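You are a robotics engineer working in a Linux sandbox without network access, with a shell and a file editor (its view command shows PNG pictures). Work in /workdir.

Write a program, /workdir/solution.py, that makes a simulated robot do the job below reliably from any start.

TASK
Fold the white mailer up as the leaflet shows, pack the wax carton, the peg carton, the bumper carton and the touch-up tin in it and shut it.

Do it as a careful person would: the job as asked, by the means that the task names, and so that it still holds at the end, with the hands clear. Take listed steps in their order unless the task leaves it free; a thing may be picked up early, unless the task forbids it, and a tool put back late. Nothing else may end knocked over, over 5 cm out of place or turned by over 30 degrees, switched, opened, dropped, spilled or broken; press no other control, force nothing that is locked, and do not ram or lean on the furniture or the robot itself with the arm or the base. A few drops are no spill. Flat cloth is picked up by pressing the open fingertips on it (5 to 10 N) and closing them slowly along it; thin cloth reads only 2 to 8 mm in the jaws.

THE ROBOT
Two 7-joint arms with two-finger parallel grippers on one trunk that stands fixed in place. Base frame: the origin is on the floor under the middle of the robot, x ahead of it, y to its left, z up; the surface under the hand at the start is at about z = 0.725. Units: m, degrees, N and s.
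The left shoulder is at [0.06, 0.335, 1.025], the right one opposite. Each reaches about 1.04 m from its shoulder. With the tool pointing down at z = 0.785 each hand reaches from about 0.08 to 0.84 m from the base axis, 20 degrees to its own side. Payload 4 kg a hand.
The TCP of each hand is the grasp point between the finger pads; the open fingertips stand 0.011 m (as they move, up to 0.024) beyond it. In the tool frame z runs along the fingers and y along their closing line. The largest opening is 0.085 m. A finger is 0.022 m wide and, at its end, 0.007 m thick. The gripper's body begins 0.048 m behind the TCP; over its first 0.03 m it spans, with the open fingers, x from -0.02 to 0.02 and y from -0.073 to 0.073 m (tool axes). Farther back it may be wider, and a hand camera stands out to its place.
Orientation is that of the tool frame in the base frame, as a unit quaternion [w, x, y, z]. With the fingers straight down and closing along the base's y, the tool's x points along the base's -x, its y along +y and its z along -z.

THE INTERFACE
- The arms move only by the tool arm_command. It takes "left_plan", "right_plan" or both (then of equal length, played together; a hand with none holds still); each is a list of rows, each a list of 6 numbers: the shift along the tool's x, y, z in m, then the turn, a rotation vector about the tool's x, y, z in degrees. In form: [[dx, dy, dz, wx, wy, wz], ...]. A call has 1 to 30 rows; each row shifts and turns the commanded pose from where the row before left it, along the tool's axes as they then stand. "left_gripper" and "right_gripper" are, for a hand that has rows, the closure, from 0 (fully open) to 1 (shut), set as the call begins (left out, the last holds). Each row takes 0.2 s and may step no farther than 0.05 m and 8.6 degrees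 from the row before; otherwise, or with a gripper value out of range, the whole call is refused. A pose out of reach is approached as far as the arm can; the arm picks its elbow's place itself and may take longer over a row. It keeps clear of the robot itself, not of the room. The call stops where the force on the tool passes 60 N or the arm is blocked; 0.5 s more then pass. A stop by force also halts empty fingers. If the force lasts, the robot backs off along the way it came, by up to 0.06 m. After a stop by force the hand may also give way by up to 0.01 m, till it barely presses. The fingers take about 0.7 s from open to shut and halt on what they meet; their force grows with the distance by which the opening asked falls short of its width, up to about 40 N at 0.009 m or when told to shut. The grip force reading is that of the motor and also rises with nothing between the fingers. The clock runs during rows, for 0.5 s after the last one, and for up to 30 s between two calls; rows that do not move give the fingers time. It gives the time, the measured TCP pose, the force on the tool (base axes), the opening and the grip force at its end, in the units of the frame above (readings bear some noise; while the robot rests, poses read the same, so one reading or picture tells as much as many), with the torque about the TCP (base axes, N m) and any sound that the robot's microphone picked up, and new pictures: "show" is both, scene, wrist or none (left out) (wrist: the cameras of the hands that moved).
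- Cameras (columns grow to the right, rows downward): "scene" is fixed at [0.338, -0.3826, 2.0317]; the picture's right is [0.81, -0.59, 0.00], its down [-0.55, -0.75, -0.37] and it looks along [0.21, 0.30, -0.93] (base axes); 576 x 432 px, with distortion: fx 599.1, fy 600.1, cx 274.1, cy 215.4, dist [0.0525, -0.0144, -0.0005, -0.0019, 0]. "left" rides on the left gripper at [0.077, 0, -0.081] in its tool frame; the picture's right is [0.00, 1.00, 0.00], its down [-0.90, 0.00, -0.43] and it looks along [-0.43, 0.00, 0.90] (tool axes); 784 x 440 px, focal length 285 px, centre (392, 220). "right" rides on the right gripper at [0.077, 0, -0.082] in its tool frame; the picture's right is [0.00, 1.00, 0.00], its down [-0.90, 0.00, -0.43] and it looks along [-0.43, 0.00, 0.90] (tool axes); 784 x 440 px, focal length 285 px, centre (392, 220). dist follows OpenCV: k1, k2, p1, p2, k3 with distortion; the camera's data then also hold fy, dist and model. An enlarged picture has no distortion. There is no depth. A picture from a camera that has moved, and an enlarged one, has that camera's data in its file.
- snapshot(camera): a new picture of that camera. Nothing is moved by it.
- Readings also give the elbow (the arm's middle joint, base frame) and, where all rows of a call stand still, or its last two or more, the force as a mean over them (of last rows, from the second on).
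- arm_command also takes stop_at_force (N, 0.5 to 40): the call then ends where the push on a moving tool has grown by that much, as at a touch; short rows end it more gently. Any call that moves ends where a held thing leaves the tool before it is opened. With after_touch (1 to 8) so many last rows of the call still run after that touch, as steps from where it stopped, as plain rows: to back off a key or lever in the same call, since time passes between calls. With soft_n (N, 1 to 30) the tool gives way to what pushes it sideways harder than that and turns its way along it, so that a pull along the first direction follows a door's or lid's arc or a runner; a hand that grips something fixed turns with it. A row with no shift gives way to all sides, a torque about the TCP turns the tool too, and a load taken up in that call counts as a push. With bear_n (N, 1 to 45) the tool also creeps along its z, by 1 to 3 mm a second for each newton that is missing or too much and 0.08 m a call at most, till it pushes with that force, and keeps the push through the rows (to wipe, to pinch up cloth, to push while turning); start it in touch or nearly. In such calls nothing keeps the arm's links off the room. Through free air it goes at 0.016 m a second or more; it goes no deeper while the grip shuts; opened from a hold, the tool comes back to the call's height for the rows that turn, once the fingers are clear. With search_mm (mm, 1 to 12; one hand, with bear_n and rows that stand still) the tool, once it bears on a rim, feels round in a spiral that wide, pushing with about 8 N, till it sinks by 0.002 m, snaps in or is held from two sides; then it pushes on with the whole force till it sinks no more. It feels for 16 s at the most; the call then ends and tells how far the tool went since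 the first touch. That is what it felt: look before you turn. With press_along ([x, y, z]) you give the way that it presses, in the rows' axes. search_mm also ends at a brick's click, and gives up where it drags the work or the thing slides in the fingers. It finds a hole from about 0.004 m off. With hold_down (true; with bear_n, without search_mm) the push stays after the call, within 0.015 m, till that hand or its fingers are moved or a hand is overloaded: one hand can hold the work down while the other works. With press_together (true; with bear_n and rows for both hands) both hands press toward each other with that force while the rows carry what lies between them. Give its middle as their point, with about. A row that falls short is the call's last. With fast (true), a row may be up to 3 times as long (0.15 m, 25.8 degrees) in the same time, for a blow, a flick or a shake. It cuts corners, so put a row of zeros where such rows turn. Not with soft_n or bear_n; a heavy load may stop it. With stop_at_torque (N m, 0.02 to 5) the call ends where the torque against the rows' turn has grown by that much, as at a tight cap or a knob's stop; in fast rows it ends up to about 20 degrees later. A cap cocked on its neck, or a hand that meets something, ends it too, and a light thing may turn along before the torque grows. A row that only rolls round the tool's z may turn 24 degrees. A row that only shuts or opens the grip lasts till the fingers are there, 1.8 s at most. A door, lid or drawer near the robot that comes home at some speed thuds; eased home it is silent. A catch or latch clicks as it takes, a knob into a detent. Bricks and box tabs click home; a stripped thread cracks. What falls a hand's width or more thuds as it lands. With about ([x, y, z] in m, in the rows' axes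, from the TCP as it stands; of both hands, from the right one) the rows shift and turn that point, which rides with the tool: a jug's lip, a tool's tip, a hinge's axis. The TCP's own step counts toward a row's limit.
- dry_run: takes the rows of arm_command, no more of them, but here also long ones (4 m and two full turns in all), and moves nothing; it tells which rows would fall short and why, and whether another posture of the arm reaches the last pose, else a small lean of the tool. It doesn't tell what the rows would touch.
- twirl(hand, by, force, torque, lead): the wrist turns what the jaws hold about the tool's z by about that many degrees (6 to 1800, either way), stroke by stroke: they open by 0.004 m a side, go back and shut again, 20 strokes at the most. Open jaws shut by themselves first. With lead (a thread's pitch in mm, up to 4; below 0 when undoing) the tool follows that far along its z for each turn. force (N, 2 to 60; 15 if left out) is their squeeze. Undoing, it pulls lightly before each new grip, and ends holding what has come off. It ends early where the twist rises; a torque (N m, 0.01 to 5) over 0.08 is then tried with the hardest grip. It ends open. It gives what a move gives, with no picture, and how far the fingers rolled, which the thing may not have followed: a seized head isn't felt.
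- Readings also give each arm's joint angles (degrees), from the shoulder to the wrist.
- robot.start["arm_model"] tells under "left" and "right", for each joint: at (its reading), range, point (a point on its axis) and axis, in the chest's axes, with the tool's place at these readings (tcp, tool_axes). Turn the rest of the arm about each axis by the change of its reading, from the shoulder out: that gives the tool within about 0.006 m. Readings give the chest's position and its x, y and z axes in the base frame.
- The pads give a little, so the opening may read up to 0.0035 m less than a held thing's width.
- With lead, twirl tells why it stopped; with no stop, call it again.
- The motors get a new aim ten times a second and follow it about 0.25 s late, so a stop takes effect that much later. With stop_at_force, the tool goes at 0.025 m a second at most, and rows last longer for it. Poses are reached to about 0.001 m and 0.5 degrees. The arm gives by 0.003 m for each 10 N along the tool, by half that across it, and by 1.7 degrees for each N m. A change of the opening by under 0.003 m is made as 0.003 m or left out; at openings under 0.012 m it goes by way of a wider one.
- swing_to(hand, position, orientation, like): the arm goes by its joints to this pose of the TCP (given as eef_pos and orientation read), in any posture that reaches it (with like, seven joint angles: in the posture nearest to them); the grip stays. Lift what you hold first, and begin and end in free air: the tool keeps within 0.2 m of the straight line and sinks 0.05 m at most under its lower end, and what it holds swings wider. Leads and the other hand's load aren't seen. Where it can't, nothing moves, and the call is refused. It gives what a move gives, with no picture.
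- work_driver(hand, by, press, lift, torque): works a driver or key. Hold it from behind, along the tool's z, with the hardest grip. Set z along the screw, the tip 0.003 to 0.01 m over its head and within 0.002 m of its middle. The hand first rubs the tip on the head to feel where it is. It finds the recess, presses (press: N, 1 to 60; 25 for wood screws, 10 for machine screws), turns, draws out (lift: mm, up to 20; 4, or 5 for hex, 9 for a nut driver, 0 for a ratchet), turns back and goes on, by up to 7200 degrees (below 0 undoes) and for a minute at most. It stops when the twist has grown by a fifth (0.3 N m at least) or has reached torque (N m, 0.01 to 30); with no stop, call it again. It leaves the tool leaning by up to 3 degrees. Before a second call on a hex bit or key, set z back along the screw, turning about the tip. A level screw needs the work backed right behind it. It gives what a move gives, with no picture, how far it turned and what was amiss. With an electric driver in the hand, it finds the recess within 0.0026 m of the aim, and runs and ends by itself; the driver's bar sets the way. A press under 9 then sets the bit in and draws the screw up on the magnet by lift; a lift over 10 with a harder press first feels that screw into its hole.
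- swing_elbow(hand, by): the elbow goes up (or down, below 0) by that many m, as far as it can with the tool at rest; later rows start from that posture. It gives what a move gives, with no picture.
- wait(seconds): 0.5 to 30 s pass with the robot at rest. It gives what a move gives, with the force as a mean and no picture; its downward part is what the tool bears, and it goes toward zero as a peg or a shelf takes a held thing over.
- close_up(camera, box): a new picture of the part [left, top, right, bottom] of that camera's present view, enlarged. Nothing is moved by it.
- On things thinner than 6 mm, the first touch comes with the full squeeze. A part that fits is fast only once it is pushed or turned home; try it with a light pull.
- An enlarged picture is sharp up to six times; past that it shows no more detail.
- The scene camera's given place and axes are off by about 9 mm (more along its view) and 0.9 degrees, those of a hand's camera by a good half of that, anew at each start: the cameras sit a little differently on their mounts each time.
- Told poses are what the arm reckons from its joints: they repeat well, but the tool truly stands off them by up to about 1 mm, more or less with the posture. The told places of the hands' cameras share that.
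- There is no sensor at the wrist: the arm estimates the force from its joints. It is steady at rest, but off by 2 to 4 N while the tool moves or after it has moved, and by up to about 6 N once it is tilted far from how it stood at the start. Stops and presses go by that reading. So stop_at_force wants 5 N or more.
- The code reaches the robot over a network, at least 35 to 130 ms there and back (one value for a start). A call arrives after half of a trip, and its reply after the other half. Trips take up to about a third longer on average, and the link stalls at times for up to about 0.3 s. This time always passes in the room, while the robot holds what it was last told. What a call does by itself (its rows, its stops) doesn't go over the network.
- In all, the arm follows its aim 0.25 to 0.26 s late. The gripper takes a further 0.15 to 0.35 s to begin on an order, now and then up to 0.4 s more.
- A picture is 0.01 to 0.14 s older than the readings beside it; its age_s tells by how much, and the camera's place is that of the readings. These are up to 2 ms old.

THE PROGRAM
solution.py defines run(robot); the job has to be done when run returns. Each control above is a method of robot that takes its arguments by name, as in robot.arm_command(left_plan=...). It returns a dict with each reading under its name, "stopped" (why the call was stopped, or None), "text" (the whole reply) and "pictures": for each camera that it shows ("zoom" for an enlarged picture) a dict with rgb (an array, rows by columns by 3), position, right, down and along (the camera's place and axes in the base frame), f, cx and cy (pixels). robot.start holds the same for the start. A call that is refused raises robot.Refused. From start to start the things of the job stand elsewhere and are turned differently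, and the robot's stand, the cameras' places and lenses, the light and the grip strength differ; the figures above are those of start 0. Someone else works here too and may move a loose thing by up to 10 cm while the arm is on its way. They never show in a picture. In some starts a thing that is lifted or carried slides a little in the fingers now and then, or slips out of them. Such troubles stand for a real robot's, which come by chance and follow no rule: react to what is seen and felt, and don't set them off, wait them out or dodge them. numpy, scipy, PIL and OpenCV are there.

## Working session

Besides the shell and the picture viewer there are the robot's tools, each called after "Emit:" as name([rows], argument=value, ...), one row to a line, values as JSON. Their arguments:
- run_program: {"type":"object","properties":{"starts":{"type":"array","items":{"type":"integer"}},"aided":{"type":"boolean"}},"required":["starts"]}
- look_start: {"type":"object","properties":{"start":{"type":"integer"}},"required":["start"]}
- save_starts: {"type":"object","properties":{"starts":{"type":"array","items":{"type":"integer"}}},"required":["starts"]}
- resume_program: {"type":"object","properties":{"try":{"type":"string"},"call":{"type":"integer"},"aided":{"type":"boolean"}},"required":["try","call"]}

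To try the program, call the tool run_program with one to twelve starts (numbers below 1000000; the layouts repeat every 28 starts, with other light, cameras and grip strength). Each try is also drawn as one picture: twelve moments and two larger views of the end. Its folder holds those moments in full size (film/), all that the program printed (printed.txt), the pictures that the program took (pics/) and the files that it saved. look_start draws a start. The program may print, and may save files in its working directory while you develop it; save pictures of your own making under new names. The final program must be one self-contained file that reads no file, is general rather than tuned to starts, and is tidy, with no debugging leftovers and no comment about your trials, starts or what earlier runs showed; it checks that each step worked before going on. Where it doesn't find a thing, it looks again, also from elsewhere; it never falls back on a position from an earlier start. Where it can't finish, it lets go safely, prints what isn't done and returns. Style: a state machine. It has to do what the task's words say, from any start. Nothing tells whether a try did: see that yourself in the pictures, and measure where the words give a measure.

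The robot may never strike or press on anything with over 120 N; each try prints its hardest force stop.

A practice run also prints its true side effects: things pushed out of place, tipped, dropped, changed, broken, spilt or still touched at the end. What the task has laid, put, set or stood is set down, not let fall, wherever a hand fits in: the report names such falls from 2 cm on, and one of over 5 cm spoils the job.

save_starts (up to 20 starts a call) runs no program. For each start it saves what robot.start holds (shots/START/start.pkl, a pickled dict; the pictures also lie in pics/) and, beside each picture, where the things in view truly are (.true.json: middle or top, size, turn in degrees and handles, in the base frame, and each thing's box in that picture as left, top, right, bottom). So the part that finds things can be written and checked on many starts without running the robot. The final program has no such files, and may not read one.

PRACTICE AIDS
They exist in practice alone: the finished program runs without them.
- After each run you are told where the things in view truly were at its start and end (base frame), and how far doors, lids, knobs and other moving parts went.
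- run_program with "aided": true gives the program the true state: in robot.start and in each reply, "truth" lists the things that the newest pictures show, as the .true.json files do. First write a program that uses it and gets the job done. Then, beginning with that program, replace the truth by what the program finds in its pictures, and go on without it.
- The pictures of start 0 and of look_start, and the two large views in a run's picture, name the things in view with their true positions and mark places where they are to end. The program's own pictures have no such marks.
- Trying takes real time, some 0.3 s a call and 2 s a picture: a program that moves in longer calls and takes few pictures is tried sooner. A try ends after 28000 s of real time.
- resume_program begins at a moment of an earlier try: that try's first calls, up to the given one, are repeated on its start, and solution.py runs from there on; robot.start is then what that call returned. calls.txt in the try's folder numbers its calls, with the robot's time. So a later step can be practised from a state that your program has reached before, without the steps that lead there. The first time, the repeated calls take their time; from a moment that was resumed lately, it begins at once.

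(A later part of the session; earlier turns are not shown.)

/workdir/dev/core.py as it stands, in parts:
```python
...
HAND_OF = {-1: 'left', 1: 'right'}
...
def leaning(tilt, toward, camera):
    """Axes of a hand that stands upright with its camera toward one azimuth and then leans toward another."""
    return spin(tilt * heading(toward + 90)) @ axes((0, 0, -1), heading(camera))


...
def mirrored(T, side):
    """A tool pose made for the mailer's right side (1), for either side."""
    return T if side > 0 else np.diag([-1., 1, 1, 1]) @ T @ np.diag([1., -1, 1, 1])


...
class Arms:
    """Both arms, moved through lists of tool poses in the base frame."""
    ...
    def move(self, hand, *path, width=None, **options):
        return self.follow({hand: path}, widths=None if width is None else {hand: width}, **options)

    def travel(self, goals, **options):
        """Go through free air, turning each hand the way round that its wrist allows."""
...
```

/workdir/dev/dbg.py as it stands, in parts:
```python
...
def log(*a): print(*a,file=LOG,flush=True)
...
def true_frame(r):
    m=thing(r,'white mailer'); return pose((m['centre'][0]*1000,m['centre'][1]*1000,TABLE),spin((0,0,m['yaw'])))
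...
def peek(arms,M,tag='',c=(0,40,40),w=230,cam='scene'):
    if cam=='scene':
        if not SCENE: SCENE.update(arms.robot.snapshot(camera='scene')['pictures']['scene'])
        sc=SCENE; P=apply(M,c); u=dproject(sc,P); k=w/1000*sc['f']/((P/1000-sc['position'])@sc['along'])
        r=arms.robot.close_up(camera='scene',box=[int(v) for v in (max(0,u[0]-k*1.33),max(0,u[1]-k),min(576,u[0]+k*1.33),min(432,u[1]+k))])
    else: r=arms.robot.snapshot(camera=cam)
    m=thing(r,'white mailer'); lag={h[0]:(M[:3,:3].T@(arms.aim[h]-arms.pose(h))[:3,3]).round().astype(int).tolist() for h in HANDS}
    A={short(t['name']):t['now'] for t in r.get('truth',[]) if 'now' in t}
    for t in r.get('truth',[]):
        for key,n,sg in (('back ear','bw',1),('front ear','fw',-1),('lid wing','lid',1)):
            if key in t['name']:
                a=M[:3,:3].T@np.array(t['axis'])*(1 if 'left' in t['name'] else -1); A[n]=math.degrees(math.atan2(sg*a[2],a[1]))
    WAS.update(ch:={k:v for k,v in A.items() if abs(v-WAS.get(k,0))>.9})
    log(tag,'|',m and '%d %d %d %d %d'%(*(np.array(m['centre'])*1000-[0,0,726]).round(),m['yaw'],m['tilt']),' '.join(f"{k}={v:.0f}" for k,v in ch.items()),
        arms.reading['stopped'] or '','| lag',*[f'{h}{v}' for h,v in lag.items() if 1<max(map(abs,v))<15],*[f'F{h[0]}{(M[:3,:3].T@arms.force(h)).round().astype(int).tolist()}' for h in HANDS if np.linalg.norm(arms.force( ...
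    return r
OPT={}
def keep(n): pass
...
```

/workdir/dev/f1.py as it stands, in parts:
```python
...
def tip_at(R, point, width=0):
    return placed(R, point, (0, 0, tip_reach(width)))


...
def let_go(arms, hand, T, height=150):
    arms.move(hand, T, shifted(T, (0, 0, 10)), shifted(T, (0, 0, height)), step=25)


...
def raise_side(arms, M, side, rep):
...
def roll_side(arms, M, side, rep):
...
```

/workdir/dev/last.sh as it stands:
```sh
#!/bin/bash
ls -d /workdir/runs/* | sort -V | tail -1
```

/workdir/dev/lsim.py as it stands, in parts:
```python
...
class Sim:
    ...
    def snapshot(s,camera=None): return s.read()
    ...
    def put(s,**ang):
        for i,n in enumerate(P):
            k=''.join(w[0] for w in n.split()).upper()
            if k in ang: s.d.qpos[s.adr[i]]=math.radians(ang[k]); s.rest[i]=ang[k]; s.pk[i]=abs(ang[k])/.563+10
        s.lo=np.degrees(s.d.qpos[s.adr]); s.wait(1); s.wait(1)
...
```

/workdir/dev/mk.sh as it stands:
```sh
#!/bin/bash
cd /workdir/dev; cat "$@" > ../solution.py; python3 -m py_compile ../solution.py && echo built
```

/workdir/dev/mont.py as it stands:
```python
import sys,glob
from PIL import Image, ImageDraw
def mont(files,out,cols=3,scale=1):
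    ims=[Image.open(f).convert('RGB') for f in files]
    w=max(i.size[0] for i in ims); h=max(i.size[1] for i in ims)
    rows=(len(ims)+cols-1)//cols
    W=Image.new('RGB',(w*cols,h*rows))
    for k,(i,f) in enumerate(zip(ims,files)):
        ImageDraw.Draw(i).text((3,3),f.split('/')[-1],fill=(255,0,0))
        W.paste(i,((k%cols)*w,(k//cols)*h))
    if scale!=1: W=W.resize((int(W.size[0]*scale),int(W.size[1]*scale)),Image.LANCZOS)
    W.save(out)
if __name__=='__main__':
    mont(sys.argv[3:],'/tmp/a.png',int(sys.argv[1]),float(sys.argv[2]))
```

View /tmp/a.png

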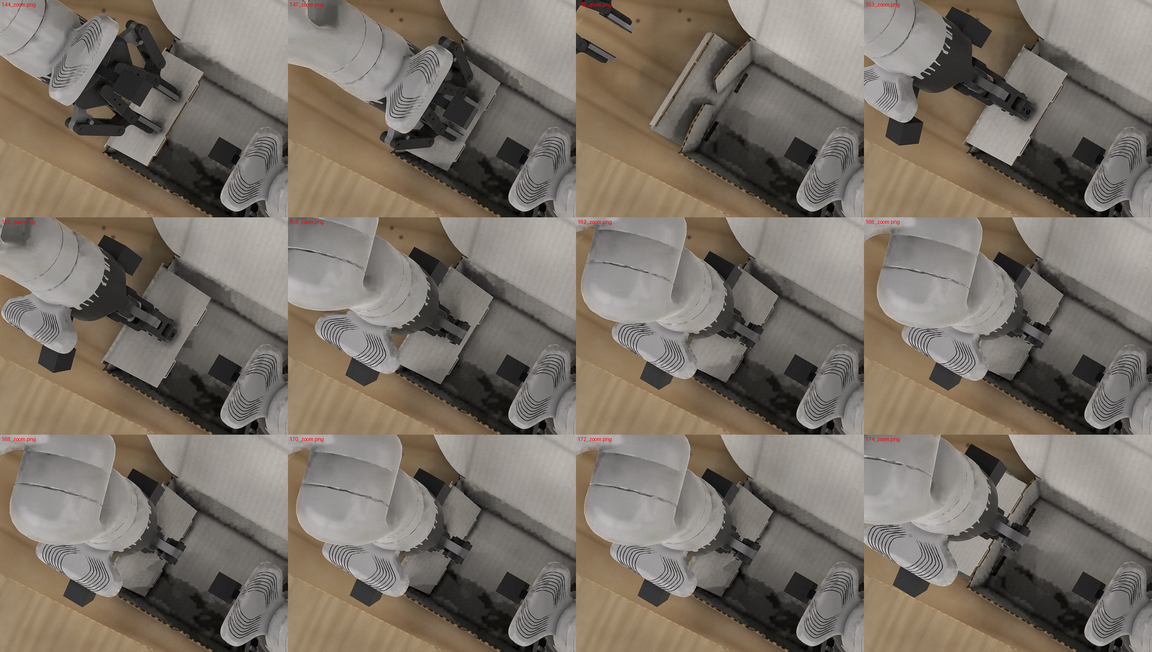

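```bash
cd /workdir/dev; cat ../runs/025_start15/log.txt; cat lsim.py; cat lrun.py
```

```text
edge | 515 -77 1 -93 0 RLW=13  | lag r[-5, 0, 0] Fl[2, -1, 26]
wing | 516 -77 1 -93 0 RLW=44  | lag Fl[2, 0, 26]
shut 3.0 | 515 -77 0 -93 0 RLW=52  | lag Fl[-1, 2, 34]
80 | 514 -77 0 -94 0 RLW=19 FW=1 BW=75 L=-3 lid=72 fw=1 bw=75  | lag r[-1, -2, -3] Fl[-1, 1, 35] Fr[1, 8, 3]
100 | 514 -77 0 -94 0 RLW=11 BW=93 L=-10 lid=83 bw=93  | lag r[-1, -2, -10] Fl[-1, 2, 35] Fr[1, 9, 17]
120 | 514 -77 0 -94 0 RLW=4 BW=120 L=-31 lid=89 bw=120  | lag r[-1, 2, -10] Fl[-1, 2, 35] Fr[2, 1, 20]
140 | 514 -77 0 -94 0 BW=142 RBE=-13 L=-49 LBE=-13 lid=93 bw=142  | lag r[0, 4, -11] Fl[-1, 2, 35] Fr[4, -3, 22]
160 | 514 -77 0 -94 0 L=-65 RBE=-78 BW=161 lid=96 bw=161  | lag r[0, 4, -14] Fl[-1, 2, 35] Fr[4, -4, 26]
176 | 514 -77 0 -94 0 RLW=5 L=-62 RBE=-79 BW=163 lid=102 bw=163  | lag Fl[-1, 2, 34] Fr[5, -4, 52]
100 | 514 -77 3 -93 2 RLW=11 FW=2 RBE=-41 BW=92 LBE=-41 L=-34 lid=61 fw=-0 bw=95  | lag Fl[-1, 1, 36]
straight | 515 -77 4 -93 3 RLW=10 BW=96 lid=98 bw=99  | lag Fl[-1, 1, 37]
rest | 514 -77 0 -93 0 FW=1 RLW=23 BW=85 fw=1 lid=68 bw=85  | lag Fl[-1, 3, 35]
M | 514 -77 0 -93 0 L=-17  | lag
held | 514 -77 0 -93 0   | lag Fr[1, 7, 35]
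edge | 515 -76 0 -94 0 FW=12 fw=12  | lag l[1, 4, 2] Fr[1, 7, 35]
155 | 515 -76 0 -94 0 FW=148 RFE=-29 LFE=-29 fw=148  | lag l[-1, 6, -5] Fl[-2, -9, 11] Fr[1, 8, 35]
170 | 515 -76 0 -94 0 FW=160 LFE=-74 RFE=-74 fw=160  | lag l[-1, 4, -6] Fl[-1, -9, 12] Fr[1, 8, 34]
180 | 515 -76 0 -94 0 FW=161 LFE=-78 RFE=-78 fw=161  | lag l[-1, 5, -12] Fl[-4, -13, 25] Fr[1, 8, 34]
190 | 515 -76 0 -94 0   | lag Fl[-7, -16, 37] Fr[0, 8, 34]
STOP stopped in row 4 (left hand): the held thing left the tool; the commanded pose i
rest | 515 -76 0 -94 0 FW=91 RFE=-41 LFE=-41 fw=91  | lag l[0, -2, 1]
"""Local stand-in: hinged card + two floating 2F-85 hands, same API as the robot (no pictures)."""
import mujoco, numpy as np, math, pickle, cv2, collections
from scipy.spatial.transform import Rotation as Rot
TABLE=.725
def rect(x0,x1,y0,y1): return [(x0,y0),(x1,y0),(x1,y1),(x0,y1)]
P={'front wall':('base',(0,-66.6),(-1,0,0),rect(-106.5,106.5,-135,-66.6),213),
   'back wall':('base',(0,66.4),(1,0,0),rect(-106.5,106.5,66.4,134.3),213),
   'lid':('back wall',(0,134.3),(1,0,0),rect(-98.3,98.3,134.3,264),197),
   'tuck flap':('lid',(0,264),(1,0,0),[(-93,264),(93,264),(93,304.5),(86.5,320),(71,326.5),(-71,326.5),(-86.5,320),(-93,304.5)],186)}
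for n,s in (('left',-1),('right',1)):
    m=lambda L:[(s*x,y) for x,y in L]
    P[n+' front ear']=('front wall',(s*105,0),(0,-s,0),m([(105,-70),(168.5,-70),(168.5,-117),(143,-131),(105,-133)]),63)
    P[n+' back ear']=('back wall',(s*105,0),(0,-s,0),m([(105,70),(168.5,70),(168.5,117),(143,131),(105,133)]),63)
    P[n+' lid wing']=('lid',(s*97,0),(0,-s,0),m([(97,137),(120,142),(135,155),(156.6,193),(156.6,239),(97,258)]),121)
    P[n+' outer wall']=('base',(s*108.3,0),(0,-s,0),m(rect(108.3,176.3,-68.3,68.3)),136)
    P[n+' wall top']=(n+' outer wall',(s*176.3,0),(0,-s,0),m(rect(176.3,183,-64.3,64.3)),130)
    P[n+' inner wall']=(n+' wall top',(s*183,0),(0,-s,0),m([(183,-64.3),(249.3,-61),(249.3,61),(183,64.3)]),130)
def mesh(name,poly,z0=0,z1=3):
    return f'<mesh name="{name}" vertex="'+' '.join(f'{x/1e3} {y/1e3} {z/1e3}' for x,y in poly for z in (z0,z1))+'"/>'
def area(p): p=np.array(p,float); return abs(np.cross(p,np.roll(p,-1,0)).sum())/2e6
def link(w):
    dy=(w-.0852)/2*1e3; y=37+dy; return dy,math.sqrt(57.5**2-y*y)-44
def xml(o):
    A=mesh('base',rect(-108.3,108.3,-66.5,66.5))+''.join(mesh(n,v[3]) for n,v in P.items())
    def body(n):
        par,h,ax,poly,L=P[n]; k=o['k']*L/213*(.7 if 'wing' in n else 1)
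        return f'<body name="{n}"><joint name="{n}" pos="{h[0]/1e3} {h[1]/1e3} .0015" axis="{ax[0]} {ax[1]} {ax[2]}" stiffness="{k}" damping="{k*.006}" armature="2e-5" frictionloss="{k*.002}" range="{o["rmin"]} 180"/><geom name="{n}" class="card" mesh="{n}" mass="{area(poly)*.6}"/>'+''.join(body(c) for c in P if P[c][0]==n)+'</body>'
    H=Q=U=''
    for h in ('left','right'):
        H+=f'<body name="{h}" gravcomp="1"><inertial pos="0 0 0" mass="1.5" diaginertia=".01 .01 .01"/>'
        for a,k in zip(np.eye(3),(o['kl'],o['kl'],1300)): H+=f'<joint type="slide" axis="{a[0]} {a[1]} {a[2]}" stiffness="{k}" damping="{k*.05}"/>'
        H+='<joint type="ball" stiffness="34" damping="1.5"/>'
        H+=f'<geom name="{h}:wrist" class="hand" type="cylinder" size=".044 .10" pos="0 0 -.24"/><geom name="{h}:base" class="hand" type="cylinder" size=".0375 .02" pos="0 0 -.12"/><geom name="{h}:palm" class="hand" size=".024 .040 .019" pos="0 0 -.083"/>'
        H+=f'<geom name="{h}:box" class="hand" size=".012 .017 .03" pos="-.045 0 -.112"/><geom name="{h}:cam" class="hand" size=".033 .016 .016" pos=".068 0 -.1"/><geom name="{h}:vision" class="hand" size=".03 .045 .025" pos=".06 0 -.165"/>'
        for f,q in (('+','1 0 0 0'),('-','0 0 0 1')):
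            lim='solimplimit=".95 .99 .001" solreflimit=".005 1" axis="1 0 0"'; J='<inertial pos="0 0 0" mass=".02" diaginertia="4e-6 4e-6 4e-6"/>'
            H+=f'''<body pos="0 0 -.1388" quat="{q}"><body pos="0 .0306 .0549" gravcomp="1">{J}<joint name="{h}{f}d" range="0 46" armature=".005" damping=".1" {lim}/><geom name="{h}:driver{f}" class="hand" size=".012 .007" fromto="0 0 0 0 .036 -.004"/>
<body name="{h}{f}c" pos="0 .0315 -.00376" gravcomp="1">{J}<joint range="-90 0" armature=".001" {lim}/><geom name="{h}:coupler{f}" class="hand" size=".012 .006" fromto="0 0 -.005 0 .0061 .052"/></body></body>
<body pos="0 .0132 .0609" gravcomp="1">{J}<joint range="-17 46" armature=".001" stiffness=".05" springref="150" damping=".00125" axis="1 0 0"/><geom name="{h}:spring{f}" class="hand" size=".0195 .005" fromto="0 0 0 0 .039 .046"/>
<body name="{h}{f}f" pos="0 .055 .0375" gravcomp="1">{J}<joint range="-50 50" armature=".001" pos="0 -.018 .0065" {lim}/><geom name="{h}:knuckle{f}" class="hand" size=".013 .014 .0075" pos="0 -.0082 .0024"/>
<geom name="{h}:pad{f}" class="hand" contype="{10 if f=='+' else 2}" conaffinity="{5 if f=='+' else 13}" friction="{o["mup"]}" priority="1" size=".011 .0034 .01875" pos="0 -.0222 .03227"/><geom name="{h}:back{f}" class="hand" size=".007 .0033 .017" pos="0 -.0156 .028"/></body></body></body>'''
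            Q+=f'<connect anchor="0 0 0" body1="{h}{f}f" body2="{h}{f}c" solimp=".95 .99 .001" solref=".005 1"/>'
        Q+=f'<joint joint1="{h}+d" joint2="{h}-d" solimp=".95 .99 .001" solref=".005 1"/>'
        U+=f'<position joint="{h}+d" kp="50" kv="3" forcerange="-4.5 4.5"/>'
        H+='</body>'
    I=''
    for n,(g,m) in o.get('items',{}).items(): I+=f'<body name="{n}"><freejoint name="{n}"/><geom name="{n}" class="card" {g} mass="{m}"/></body>'
    return f'''<mujoco><option timestep=".002" integrator="implicitfast" cone="elliptic" impratio="10"></option>
<default><geom solref=".004 1" solimp=".95 .99 .001"/><default class="card"><geom type="mesh" friction="{min(o['muc'],o['mut'])}" contype="1" conaffinity="7"/></default><default class="hand"><geom type="box" friction=".5" contype="2" conaffinity="5"/></default></default>
<asset>{A}</asset><worldbody><geom name="table" type="plane" size="2 2 .1" pos="0 0 {TABLE}" friction="{o['mut']}" contype="4" conaffinity="3"/>
<body name="base"><freejoint name="base"/><geom name="base" class="card" mesh="base" mass=".017"/>{''.join(body(c) for c in P if P[c][0]=='base')}</body>{H}{I}</worldbody><equality>{Q}</equality><actuator>{U}</actuator></mujoco>'''
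def wq(R): q=np.zeros(4); mujoco.mju_mat2Quat(q,np.ascontiguousarray(R).ravel()); return q
class Sim:
    class Refused(Exception): pass
    def __init__(s,centre=(.53,0),yaw=-90,seed=0,**o):
        s.o=o=dict(dict(k=1.0,kl=1450,mup=.55,muc=.4,mut=.38,rmin=-100,set=.563),**o)
        s.m=m=mujoco.MjModel.from_xml_string(xml(o)); s.d=d=mujoco.MjData(m)
        st=pickle.load(open('/workdir/shots/23/start.pkl','rb'))
        a=m.joint('base').qposadr[0]; d.qpos[a:a+7]=[*centre,TABLE,*wq(Rot.from_euler('z',yaw,degrees=True).as_matrix())]
        s.adr=np.array([m.joint(n).qposadr[0] for n in P]); s.rest=np.zeros(len(P)); s.jid=[m.joint(n).id for n in P]; s.k0=m.jnt_stiffness[s.jid].copy(); s.latch={}
        s.set=np.array([o['set'] for n in P]); s.lo=np.zeros(len(P)); s.pk=np.ones(len(P)); s.seen={}; s.n=0; s.H={}; s.cmd={}; s.w={}; s.wt={}; s.bear={}; s.hits=collections.OrderedDict(); s.frames=[]; s.trace=[]; s.dt=.2
        for h in ('left','right'):
            j=m.body(h).jntadr[0]; s.H[h]=m.jnt_qposadr[j]
            T=np.eye(4); T[:3,3]=st[h+'_eef_pos']; q=st[h+'_orientation']; T[:3,:3]=Rot.from_quat([*q[1:],q[0]]).as_matrix(); s.cmd[h]=T
            s.w[h]=s.wt[h]=.0852; s.aim(h,T); d.qpos[s.H[h]:s.H[h]+7]=m.qpos_spring[s.H[h]:s.H[h]+7]; s.fingers(h)
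        s.names=[m.geom(i).name for i in range(m.ngeom)]
        mujoco.mj_forward(m,d); s.start=dict(st,**s.read()); s.start['pictures']=st['pictures']; s.on_row=None
    def aim(s,h,T): a=s.H[h]; s.m.qpos_spring[a:a+3]=T[:3,3]; s.m.qpos_spring[a+3:a+7]=wq(T[:3,:3])
    def width(s,h): return np.linalg.norm(s.d.geom(h+':pad+').xpos-s.d.geom(h+':pad-').xpos)-.0068
    def fingers(s,h): s.d.ctrl[int(h=='right')]=math.atan2(37,44)-math.asin((s.w[h]*500-5.6)/57.5) if s.w[h]>.001 else .9
    def force(s,h):
        a=s.H[h]; return (s.d.qpos[a:a+3]-s.m.qpos_spring[a:a+3])*[s.o['kl'],s.o['kl'],1300]
    def tick(s):
        m,d=s.m,s.d
        for h in s.H:
            s.w[h]+=max(-.0012,min(.0012,s.wt[h]-s.w[h])); s.fingers(h)
        q=d.qpos[s.adr]; g=np.degrees(q); s.lo=np.minimum(s.lo,g); s.pk=pk=np.maximum(s.pk,np.abs(g))
        s.rest=np.clip(s.rest,np.where(g>10,.563*(g-10),g-10),np.where(g<-10,.563*(g+10),np.maximum(g+12,0)))
        M=13*np.tanh(.8*pk/13)*(1-.0025*np.maximum(0,pk-30))
        m.qpos_spring[s.adr]=np.radians(s.rest); m.jnt_stiffness[s.jid]=s.k0*M/np.minimum(pk,.437*pk+5.63)
        for n,g,i in (('left',-1,9),('right',1,15)):
            if q[i]<1.2: continue
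            B=d.body(n+' inner wall'); p=B.xpos+B.xmat.reshape(3,3)@[g*.2493,0,.0015]; Z=d.body('base'); p=Z.xmat.reshape(3,3).T@(p-Z.xpos)
            if n not in s.latch and abs(g*p[0]-.1016)<.002 and p[2]<.006:
                s.latch[n]=1; s.hits['CLICK '+n]=0
            if n in s.latch:
                for k in (' outer wall',' wall top',' inner wall'): J=m.joint(n+k); m.qpos_spring[J.qposadr[0]]=math.pi/2; J.stiffness[0]=2
        mujoco.mj_step(m,d,5)
        f=np.zeros(6)
        s.n+=1
        if s.n%5: return
        for i,(g1,g2) in enumerate(d.contact.geom.tolist()):
            a,b=s.names[g1],s.names[g2]
            if ':' not in a: a,b=b,a
            if b=='table' and ':' not in a or a=='table' or a[:-1]==b[:-1]: continue
            mujoco.mj_contactForce(m,d,i,f); k=a.rstrip('+-')+'>'+b
            if f[0]>.15: s.hits[k]=max(s.hits.get(k,0),f[0])
    def meas(s,h):
        B=s.d.body(h); T=np.eye(4); T[:3,3]=B.xpos; T[:3,:3]=B.xmat.reshape(3,3); return T
    def read(s,stopped=None):
        r={'stopped':stopped,'text':'','t':s.d.time,'pictures':{}}
        for h in s.H:
            T=s.meas(h); r[h+'_eef_pos']=list(T[:3,3]); r[h+'_orientation']=list(wq(T[:3,:3])); r[h+'_ft_force']=list(s.force(h).round(1)); r[h+'_grip_width']=s.width(h); r[h+'_joint angles']=[0]*7
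        B=s.d.body('base'); R=B.xmat.reshape(3,3)
        r['truth']=[{'name':'white mailer','centre':list((B.xpos+R@[0,0,.0015]).round(4)),'yaw':round(math.degrees(math.atan2(R[1,0],R[0,0])),1),'tilt':round(math.degrees(math.acos(min(1,R[2,2]))))}]+[{'name':'white mailer '+n,'now':round(math.degrees(a),1)} for n,a in zip(P,s.d.qpos[s.adr])]
        return r
    def arm_command(s,left_plan=None,right_plan=None,left_gripper=None,right_gripper=None,show=None,bear_n=None,hold_down=False,press_along=None,stop_at_force=None):
        plans={h:p for h,p in (('left',left_plan),('right',right_plan)) if p}
        for h,g in (('left',left_gripper),('right',right_gripper)):
            if g is not None: s.wt[h]=.0852*(1-g)
        for h in plans:
            s.bear.pop(h,None)
            if bear_n: s.bear[h]=(s.cmd[h][:3,:3]@np.array(press_along or [0,0,1.]),bear_n,s.cmd[h].copy())
        def creep(h):
            u,n,_=s.bear[h]; s.cmd[h][:3,3]+=u*max(-2e-4,min(2e-4,(n+s.force(h)@u)*2e-5))
        N=len(next(iter(plans.values()))); f0={h:s.force(h) for h in plans}
        for i in range(N):
            n=int(s.dt*100)
            for h,p in plans.items():
                assert np.linalg.norm(p[i][:3])<=.05001 and np.linalg.norm(p[i][3:])<=8.601
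            R0={h:s.cmd[h][:3,:3].copy() for h in plans}
            dR={h:Rot.from_rotvec(np.radians(p[i][3:])/n).as_matrix() for h,p in plans.items()}
            for k in range(n):
                for h,p in plans.items():
                    s.cmd[h][:3,3]+=R0[h]@np.array(p[i][:3])/n; s.cmd[h][:3,:3]=s.cmd[h][:3,:3]@dR[h]
                for h in s.H:
                    if h in s.bear: creep(h)
                    s.aim(h,s.cmd[h])
                s.tick()
            s.trace.append({h:(s.cmd[h].copy(),s.w[h]) for h in s.H})
            if s.on_row: s.on_row(s)
            for h in plans:
                if np.linalg.norm(s.force(h))>60: s.hits['FORCE '+h]=60
        for k in range(200 if bear_n else 30):
            for h in s.bear: creep(h); s.aim(h,s.cmd[h])
            s.tick()
        if not hold_down:
            for h in plans: s.bear.pop(h,None)
        return s.read()
    def wait(s,seconds):
        for k in range(int(min(seconds,1)*100)): s.tick()
        return s.read()
    def snapshot(s,camera=None): return s.read()
    def close_up(s,**k): return s.read()
    def draw(s,az=-60,el=25,c=(0,30,70),size=(420,340),span=520,label=''):
        m,d=s.m,s.d; B=d.body('base'); R=B.xmat.reshape(3,3); R=Rot.from_euler('z',math.atan2(R[1,0],R[0,0])).as_matrix()
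        a,e=math.radians(az),math.radians(el); v=-R@np.array([math.cos(e)*math.cos(a),math.cos(e)*math.sin(a),math.sin(e)]); r=np.cross(v,[0,0,1]); r/=np.linalg.norm(r); u=np.cross(v,r)
        C=np.r_[B.xpos[:2],TABLE]+R@np.array(c)/1e3; k=size[0]/span*1e3; img=np.full((size[1],size[0],3),(120,160,190),np.uint8); zb=np.full(img.shape[:2],1e9); yy,xx=np.mgrid[:size[1],:size[0]]
        from scipy.spatial import ConvexHull
        for i in range(1,m.ngeom):
            z=m.geom_size[i]; t=m.geom_type[i]
            if t==7: j=m.geom_dataid[i]; V=m.mesh_vert[m.mesh_vertadr[j]:m.mesh_vertadr[j]+m.mesh_vertnum[j]]
            elif t==5: V=np.array([(z[0]*math.cos(q),z[0]*math.sin(q),g*z[1]) for q in np.arange(12)*math.pi/6 for g in (-1,1)])
            else: V=np.array([(x,y,w) for x in (-1,1) for y in (-1,1) for w in (-1,1)])*z
            W=(V@d.geom_xmat[i].reshape(3,3).T+d.geom_xpos[i]-C)@np.array([r,u,v]).T*k+[size[0]/2,size[1]/2,0]; Hh=ConvexHull(W); n=s.names[i]
            col=np.array((60,60,230) if 'pad' in n else (130,110,90) if n.startswith('left:') else (90,130,90) if ':' in n else (200,240,255) if 'ear' in n or 'wing' in n else (250,250,250))
            for f,q in zip(Hh.simplices,Hh.equations):
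                if q[2]>-1e-3: continue
                M=np.zeros(zb.shape,np.uint8); cv2.fillConvexPoly(M,(W[f,:2]*16).astype(np.int32),1,shift=4); M=M>0
                Z=np.full(zb.shape,1e9); Z[M]=np.clip(-(q[0]*xx[M]+q[1]*yy[M]+q[3])/q[2],W[f,2].min(),W[f,2].max()); M&=Z<zb; zb[M]=Z[M]; img[M]=col*(.45+.55*abs(q[:3]@[.35,.5,.79]))
        cv2.putText(img,label,(3,14),0,.45,(0,0,0),1); s.frames.append(img); return img
    def sheet(s,cols=4,f='/tmp/a.png'):
        F=s.frames+[s.frames[0]*0]*(-len(s.frames)%cols); cv2.imwrite(f,np.vstack([np.hstack(F[i:i+cols]) for i in range(0,len(F),cols)]))
    def put(s,**ang):
        for i,n in enumerate(P):
            k=''.join(w[0] for w in n.split()).upper()
            if k in ang: s.d.qpos[s.adr[i]]=math.radians(ang[k]); s.rest[i]=ang[k]; s.pk[i]=abs(ang[k])/.563+10
        s.lo=np.degrees(s.d.qpos[s.adr]); s.wait(1); s.wait(1)
    def save(s): 
        import copy; return copy.deepcopy((s.d.qpos.copy(),s.m.qpos_spring.copy(),(s.rest,s.pk),s.latch,s.cmd,s.w,s.wt,s.bear))
    def load(s,st):
        import copy; q,sp,(s.rest,s.pk),s.latch,s.cmd,s.w,s.wt,s.bear=copy.deepcopy(st); s.d.qpos[:]=q; s.m.qpos_spring[:]=sp; s.d.qvel[:]=0
        s.seen={}
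        for h in s.H: s.fingers(h)
        mujoco.mj_forward(s.m,s.d); s.start.update({k:v for k,v in s.read().items() if k!='pictures'})
import sys,time,pickle,numpy as np,warnings
warnings.filterwarnings('ignore')
import lsim
def setup(files,**o):
    g={}; exec(compile(''.join(open(f).read() for f in files),'sol','exec'),g); S=lsim.Sim(**o); short=g['short']
    if o.get('load'): S.load(pickle.load(open(f"/tmp/{o['load']}.pk",'rb')))
    def peek(arms,M,tag='',**k):
        r=S.read(); m=r['truth'][0]
        if o.get('quiet') and not tag.startswith('!'): return r
        H=[]
        for k,v in S.hits.items():
            a,_,b=k.partition('>'); a=a.replace('left:','l:').replace('right:','r:') if ':' in a else short(a); b=b if ':' in b or b in('table','base','lid') else short(b)
            if not(a.endswith(':pad') and b in('base','table')): H.append(f'{a}>{b}={v:.0f}' if not k.startswith('CLICK') else k)
        print(tag,'|',*(np.array(m['centre'])*1e3-[0,0,726.5]).round().astype(int),m['yaw'],m['tilt'] or '',' '.join(f"{short(t['name'])}={t['now']:.0f}"+(f'({lo:.0f})' if lo<min(t['now'],was)-4 else '') for t,lo,was in zip(r['truth'][1:],S.lo,g.setdefault('WAS',S.lo*0)) if abs(t['now']-was)>1.5 or lo<was-4 or tag=='M' and abs(t['now'])>2),'|',*H); S.hits.clear(); S.lo=np.array([t['now'] for t in r['truth'][1:]]); g['WAS']=S.lo.copy()
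        if o.get('draw'): S.draw(label=tag[:30],**o['draw'])
        return r
    g['peek']=peek; g['log']=print; g['SIM']=S; g['keep']=lambda n: pickle.dump(S.save(),open(f'/tmp/{n}.pk','wb')); g['OPT']=o
    return g,S
if __name__=='__main__':
    o=eval('dict('+sys.argv[1]+')'); g,S=setup(sys.argv[2:],**o); t=time.time()
    try: g['run'](S)
    finally:
        print('sim',round(S.d.time),'real',round(time.time()-t)); pickle.dump(S.trace,open('/tmp/trace.pk','wb'))
        if S.frames: S.sheet(o.get('cols',4))
```

```bash
cd /workdir/dev; cat >> f1.py <<'EOF'


def hold_by_ears(arms, M, side, rep):
    """A fingertip on the top edge of each ear of one side: closing draws both walls upright."""
    hand = HAND_OF[side]
    at = lambda height, width: M @ mirrored(tip_at(leaning(0, 0, 0), (111, 2, height), width), side)
    arms.travel({hand: at(130, 84)}, widths={hand: 84})
    for last in (False, True):
        arms.move(hand, at(80, 84), at(65, 84), step=12, rest=1)
        arms.move(hand, at(65, 84), width=58, rest=3); rep('drawn')
        if not last:
            arms.move(hand, at(80, 58), width=None)
            arms.move(hand, at(80, 58), width=84, rest=2)
    arms.move(hand, at(48, 58), step=6, rest=1); rep('pressed')
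    return at(68, 58)
EOF
cat > x2.py <<'EOF'
def run(robot):
    if OPT: SIM.put(FW=84, BW=76, L=-17, RLW=23, LFE=80, RFE=80, LBE=80, RBE=80)
    arms = Arms(robot); M = true_frame(robot.snapshot(camera='scene'))
    side = -1
    rep = lambda t: peek(arms, M, t, c=(side * 60, 10, 50), w=150)
    H = hold_by_ears(arms, M, -side, rep); keep('held')
    raise_side(arms, M, side, rep); keep('raised')
    roll_side(arms, M, side, rep)
    let_go(arms, HAND_OF[-side], H, 80); rep('end')
EOF
python3 lrun.py "draw=dict(az=-100,el=15,c=(0,10,90),span=520,size=(300,220)),cols=6,centre=(.53,0)" core.py dbg.py f1.py x2.py; grep -n "" ../runs/026_start15/calls.txt | sed -n '105,135p' | tr '\n' ';'
```

```text
drawn | 530 0 0 -90.0   | r:pad>RBE=4 r:pad>RFE=5 LOW>LFE=2 ROW>RFE=2
drawn | 531 0 0 -89.9  FW=92(84) BW=13 | r:pad>RBE=1 r:pad>RFE=6 LOW>LFE=3 ROW>RFE=3
pressed | 531 0 0 -89.9   | LOW>LFE=2 ROW>RFE=2 r:pad>RFE=3
edge | 530 -6 0 -90.0  LOW=2 LWT=2 LIW=2 RFE=87 | LOW>LFE=1 ROW>RFE=1 r:pad>RFE=2 l:pad>LIW=2
90 | 530 -8 0 -90.0  LOW=0 LWT=-0 LIW=0 RFE=90 | LOW>LFE=1 r:pad>RFE=2 l:pad>LIW=1
150 | 530 -8 0 -90.0   | r:pad>RFE=2
200 | 530 -8 0 -90.1   | r:pad>RFE=2
rest | 530 -8 0 -90.1   | r:pad>RFE=2
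72 | 529 -8 0 -90.1   | r:pad>RFE=2
100 | 529 -8 0 -90.1   | r:pad>RFE=2
130 w37.6 | 529 -8 0 -90.1   | r:pad>RFE=2
150 w26.4 | 529 -8 0 -90.2   | r:pad>RFE=2
170 w14.2 | 529 -8 0 -90.2   | r:pad>RFE=2
180 w7.8 | 529 -8 0 -90.2   | r:pad>RFE=2
shut w2.3  | 526 -2 0 -91.5  LFE=88 RFE=85 | r:pad>RFE=2 LFE>base=2 l:pad>LFE=48 r:back>RFE=3
open | 526 -2 0 -91.5   | l:pad>LFE=2 r:back>RFE=2 LFE>base=0 ROW>RFE=0
out | 526 -2 0 -91.5   | LFE>base=0 ROW>RFE=0 r:back>RFE=2
end | 526 -2 0 -91.5  FW=84 LFE=80 RFE=80 | r:back>RFE=0 r:pad>RFE=0
sim 54 real 8
105:105 173.8 s arm_command;106:106 176.0 s arm_command;107:107 177.8 s arm_command;108:108 181.5 s arm_command;109:109 182.9 s arm_command;110:110 183.9 s arm_command;111:111 185.3 s arm_command;112:112 188.7 s arm_command;113:113 188.8 s close_up;114:114 192.4 s arm_command;115:115 195.0 s arm_command;116:116 195.1 s close_up;117:117 197.3 s arm_command;118:118 197.3 s close_up;119:119 199.2 s arm_command;120:120 199.2 s close_up;121:121 202.2 s arm_command;122:122 202.2 s close_up;123:123 206.2 s arm_command;124:124 210.2 s arm_command;125:125 210.2 s close_up;126:126 212.0 s arm_command;127:127 212.1 s close_up;128:128 213.6 s arm_command;129:129 215.1 s arm_command;130:130 216.7 s arm_command;131:131 216.8 s close_up;132:132 218.2 s arm_command;133:133 219.2 s arm_command;134:134 219.3 s close_up;135:135 220.3 s arm_command;
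```

View /tmp/a.png

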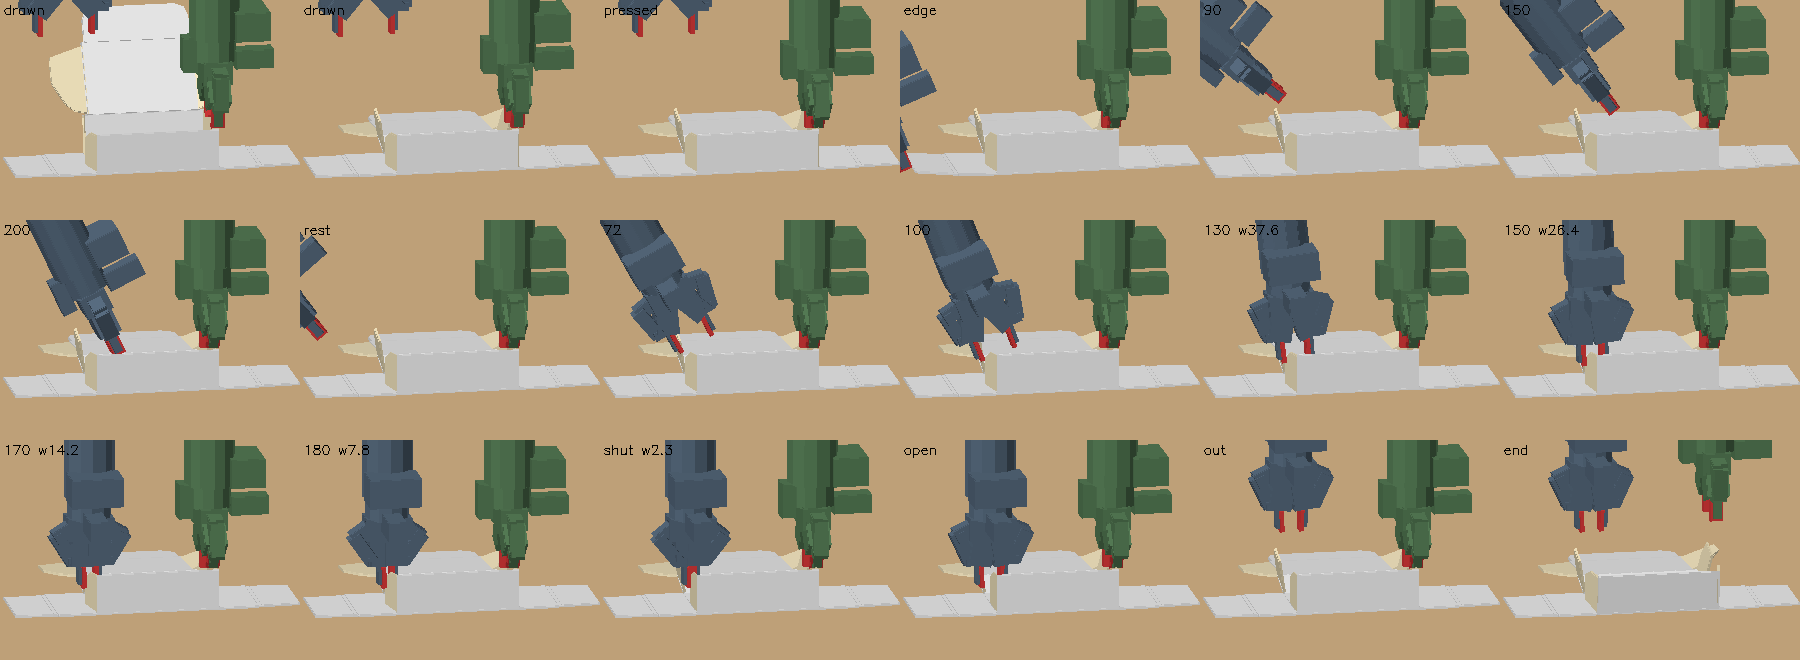

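```bash
cd /workdir/dev; ./mk.sh core.py dbg.py f1.py x2.py
```

```text
built
```

Emit:
resume_program(try="026_start15", call=112, aided=true)

```text
start 15: the program crashed; ended at 194 s after 2 calls; force stops 0; side effects: none; picture: runs/027_start15/film.png
truly, at the start (base frame, m): white mailer middle [0.515, -0.077, 0.726], turned -93.0 degrees; wax carton middle [0.817, 0.167, 0.733], turned 60.0 degrees; white mailer inside top [0.519, -0.077, 0.728], turned -93.0 degrees; peg carton middle [0.668, 0.251, 0.735], turned 107.0 degrees; bumper carton middle [0.687, -0.329, 0.734], turned 91.0 degrees; touch-up tin middle [0.636, -0.461, 0.737], turned 106.0 degrees; white mailer right inner wall middle [0.502, -0.293, 0.726], turned to 0.0 degrees (shut 90.0, open 0.0); white mailer right wall top middle [0.505, -0.256, 0.726], turned to 0.0 degrees (shut 90.0, open 0.0); white mailer right outer wall middle [0.507, -0.219, 0.726], turned to 0.0 degrees (shut 90.0, open 0.0); white mailer right back ear middle [0.606, -0.217, 0.726], turned to 0.0 degrees (shut 90.0, open 0.0); white mailer right front ear middle [0.408, -0.205, 0.726], turned to 0.0 degrees (shut 90.0, open 0.0); white mailer right lid wing middle [0.708, -0.211, 0.726], turned to 0.0 degrees (shut 90.0, open 0.0); white mailer left front ear middle [0.424, 0.064, 0.726], turned to -0.0 degrees (shut 90.0, open 0.0); white mailer left outer wall middle [0.524, 0.066, 0.726], turned to 0.0 degrees (shut 90.0, open 0.0); white mailer left wall top middle [0.526, 0.103, 0.726], turned to 0.0 degrees (shut 90.0, open 0.0); white mailer left inner wall middle [0.528, 0.14, 0.726], turned to 0.0 degrees (shut 90.0, open 0.0)
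truly, at the end (base frame, m): white mailer middle [0.512, -0.094, 0.726], turned -95.0 degrees; wax carton middle [0.817, 0.167, 0.733], turned 60.0 degrees; white mailer inside top [0.516, -0.094, 0.728], turned -95.0 degrees; peg carton middle [0.668, 0.251, 0.735], turned 107.0 degrees; bumper carton middle [0.687, -0.329, 0.734], turned 91.0 degrees; touch-up tin middle [0.636, -0.461, 0.737], turned 106.0 degrees; white mailer left inner wall middle [0.531, 0.122, 0.728], turned to 1.1 degrees (shut 90.0, open 0.0); white mailer right front ear middle [0.459, -0.198, 0.765], turned to 82.3 degrees (shut 90.0, open 0.0); white mailer right back ear middle [0.551, -0.216, 0.765], turned to 62.4 degrees (shut 90.0, open 0.0); white mailer left wall top middle [0.528, 0.086, 0.727], turned to 1.0 degrees (shut 90.0, open 0.0); white mailer right lid wing middle [0.619, -0.225, 0.85], turned to 19.3 degrees (shut 90.0, open 0.0); white mailer right outer wall middle [0.5, -0.236, 0.727], turned to 0.0 degrees (shut 90.0, open 0.0); white mailer left outer wall middle [0.524, 0.048, 0.727], turned to 0.0 degrees (shut 90.0, open 0.0); white mailer right wall top middle [0.496, -0.273, 0.727], turned to 0.1 degrees (shut 90.0, open 0.0); white mailer front wall middle [0.439, -0.087, 0.76], turned to 78.1 degrees (shut 90.0, open 0.0); white mailer back wall middle [0.587, -0.1, 0.759], turned to 74.6 degrees (shut 90.0, open 0.0)
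truly, parts that move: white mailer right inner wall turns from 90 (shut) to 0 (open) degrees: 0 at the start, 0 to 0.3 on the way, 0.2 at the end; white mailer right wall top turns from 90 (shut) to 0 (open) degrees: 0 at the start, -0.1 to 0.1 on the way, 0.1 at the end; white mailer right outer wall turns from 90 (shut) to 0 (open) degrees: 0 at the start, -0.4 to 0.3 on the way, 0 at the end; white mailer right back ear turns from 90 (shut) to 0 (open) degrees: 0 at the start, -40.9 to 156.2 on the way, 62.4 at the end; white mailer right front ear turns from 90 (shut) to 0 (open) degrees: 0 at the start, -40.9 to 158.6 on the way, 82.3 at the end; white mailer right lid wing turns from 90 (shut) to 0 (open) degrees: 0 at the start, 0 to 23.4 on the way, 19.3 at the end; white mailer left front ear turns from 90 (shut) to 0 (open) degrees: -0 at the start, -40.9 to 160 on the way, 82.5 at the end; white mailer left outer wall turns from 90 (shut) to 0 (open) degrees: 0 at the start, -2.1 to 4.1 on the way, 0 at the end
Traceback (most recent call last):
  File "solution.py", line 444, in run
    H = hold_by_ears(arms, M, -side, rep); keep('held')
  File "solution.py", line 430, in hold_by_ears
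    arms.travel({hand: at(130, 84)}, widths={hand: 84})
    ~~~~~~~~~~~^^^^^^^^^^^^^^^^^^^^^^^^^^^^^^^^^^^^^^^^
  File "solution.py", line 180, in travel
    raise Trouble(f'the {hand} hand did not reach its place')
<run_path>.Trouble: the right hand did not reach its place
```

```bash
cd /workdir/dev; d=$(./last.sh); echo $d; cat $d/log.txt; python3 mont.py 4 0.5 $(ls $d/pics/*_zoom.png | tail -16)
```

```text
/workdir/runs/027_start15ls: cannot access '/workdir/runs/027_start15/pics/*_zoom.png': No such file or directory
Traceback (most recent call last):
  File "/workdir/dev/mont.py", line 14, in <module>
    mont(sys.argv[3:],'/tmp/a.png',int(sys.argv[1]),float(sys.argv[2]))
    ~~~~^^^^^^^^^^^^^^^^^^^^^^^^^^^^^^^^^^^^^^^^^^^^^^^^^^^^^^^^^^^^^^^
  File "/workdir/dev/mont.py", line 5, in mont
    w=max(i.size[0] for i in ims); h=max(i.size[1] for i in ims)
ValueError: max() iterable argument is empty
```

View /tmp/a.png

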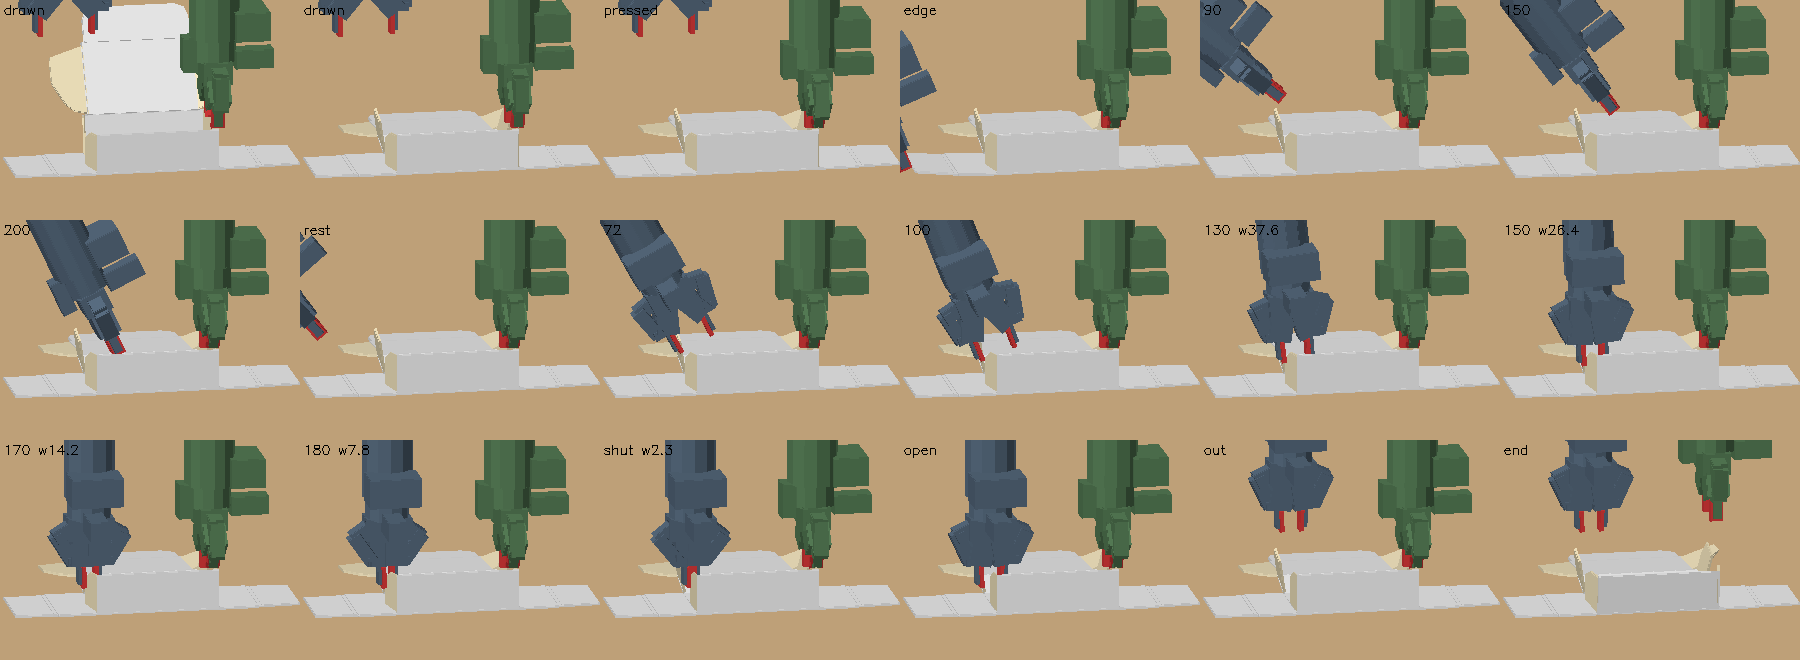

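```bash
cd /workdir/dev; sed -i "s/    log(tag,'|',m and/    log('%.0f'%r.get('t',arms.reading['t']),tag,'|',m and/" dbg.py; sed -n '100,105p' ../runs/026_start15/calls.txt; ./mk.sh core.py dbg.py f1.py x2.py
cat > show.sh <<'EOF'
#!/bin/bash
# show.sh [N last zooms] [cols] [scale]
cd /workdir/dev; d=$(./last.sh); echo $d; cat $d/log.txt; rm -f /tmp/a.png; python3 mont.py ${2:-4} ${3:-0.5} $(ls $d/pics/*_zoom.png | tail -${1:-12}) 2>/dev/null
EOF
chmod +x show.sh
```

```text
100 167.8 s close_up
101 170.5 s arm_command
102 170.6 s close_up
103 172.4 s arm_command
104 172.4 s close_up
105 173.8 s arm_command
built
```

Emit:
resume_program(try="026_start15", call=103, aided=true)

```text
start 15: the program ran to its end; ended at 252 s after 61 calls; force stops 0; side effects: none; picture: runs/028_start15/film.png
truly, at the start (base frame, m): white mailer middle [0.515, -0.077, 0.726], turned -93.0 degrees; wax carton middle [0.817, 0.167, 0.733], turned 60.0 degrees; white mailer inside top [0.519, -0.077, 0.728], turned -93.0 degrees; peg carton middle [0.668, 0.251, 0.735], turned 107.0 degrees; bumper carton middle [0.687, -0.329, 0.734], turned 91.0 degrees; touch-up tin middle [0.636, -0.461, 0.737], turned 106.0 degrees; white mailer right inner wall middle [0.502, -0.293, 0.726], turned to 0.0 degrees (shut 90.0, open 0.0); white mailer right wall top middle [0.505, -0.256, 0.726], turned to 0.0 degrees (shut 90.0, open 0.0); white mailer right outer wall middle [0.507, -0.219, 0.726], turned to 0.0 degrees (shut 90.0, open 0.0); white mailer right back ear middle [0.606, -0.217, 0.726], turned to 0.0 degrees (shut 90.0, open 0.0); white mailer right front ear middle [0.408, -0.205, 0.726], turned to 0.0 degrees (shut 90.0, open 0.0); white mailer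 right lid wing middle [0.708, -0.211, 0.726], turned to 0.0 degrees (shut 90.0, open 0.0); white mailer left front ear middle [0.424, 0.064, 0.726], turned to -0.0 degrees (shut 90.0, open 0.0); white mailer left outer wall middle [0.524, 0.066, 0.726], turned to 0.0 degrees (shut 90.0, open 0.0); white mailer left wall top middle [0.526, 0.103, 0.726], turned to 0.0 degrees (shut 90.0, open 0.0); white mailer left inner wall middle [0.528, 0.14, 0.726], turned to 0.0 degrees (shut 90.0, open 0.0)
truly, at the end (base frame, m): white mailer middle [0.54, -0.072, 0.726], turned -92.0 degrees; wax carton middle [0.817, 0.167, 0.733], turned 60.0 degrees; white mailer inside top [0.544, -0.073, 0.728], turned -92.0 degrees; peg carton middle [0.668, 0.251, 0.735], turned 107.0 degrees; bumper carton middle [0.687, -0.329, 0.734], turned 91.0 degrees; touch-up tin middle [0.636, -0.461, 0.737], turned 106.0 degrees; white mailer left inner wall middle [0.544, 0.049, 0.801], turned to 71.3 degrees (shut 90.0, open 0.0); white mailer left wall top middle [0.545, 0.079, 0.783], turned to 31.8 degrees (shut 90.0, open 0.0); white mailer left front ear middle [0.508, 0.034, 0.759], turned to 88.2 degrees (shut 90.0, open 0.0); white mailer right front ear middle [0.499, -0.187, 0.759], turned to 68.2 degrees (shut 90.0, open 0.0); white mailer right lid wing middle [0.638, -0.196, 0.855], turned to 19.4 degrees (shut 90.0, open 0.0); white mailer left outer wall middle [0.544, 0.057, 0.753], turned to 51.1 degrees (shut 90.0, open 0.0); white mailer left lid wing middle [0.652, 0.047, 0.851], turned to 0.1 degrees (shut 90.0, open 0.0); white mailer left back ear middle [0.585, 0.036, 0.763], turned to 81.0 degrees (shut 90.0, open 0.0); white mailer right back ear middle [0.579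, -0.185, 0.763], turned to 76.8 degrees (shut 90.0, open 0.0); white mailer front wall middle [0.475, -0.071, 0.76], turned to 91.2 degrees (shut 90.0, open 0.0)
truly, parts that move: white mailer right inner wall turns from 90 (shut) to 0 (open) degrees: 0 at the start, 0 to 0.3 on the way, 0.2 at the end; white mailer right wall top turns from 90 (shut) to 0 (open) degrees: 0 at the start, -0.1 to 0.1 on the way, 0.1 at the end; white mailer right outer wall turns from 90 (shut) to 0 (open) degrees: 0 at the start, -0.4 to 2.9 on the way, 0.4 at the end; white mailer right back ear turns from 90 (shut) to 0 (open) degrees: 0 at the start, -40.9 to 156.2 on the way, 76.8 at the end; white mailer right front ear turns from 90 (shut) to 0 (open) degrees: 0 at the start, -40.9 to 158.6 on the way, 68.2 at the end; white mailer right lid wing turns from 90 (shut) to 0 (open) degrees: 0 at the start, 0 to 23.4 on the way, 19.4 at the end; white mailer left front ear turns from 90 (shut) to 0 (open) degrees: -0 at the start, -40.9 to 160 on the way, 88.2 at the end; white mailer left outer wall turns from 90 (shut) to 0 (open) degrees: 0 at the start, -2.1 to 90.4 on the way, 51.1 at the end
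```

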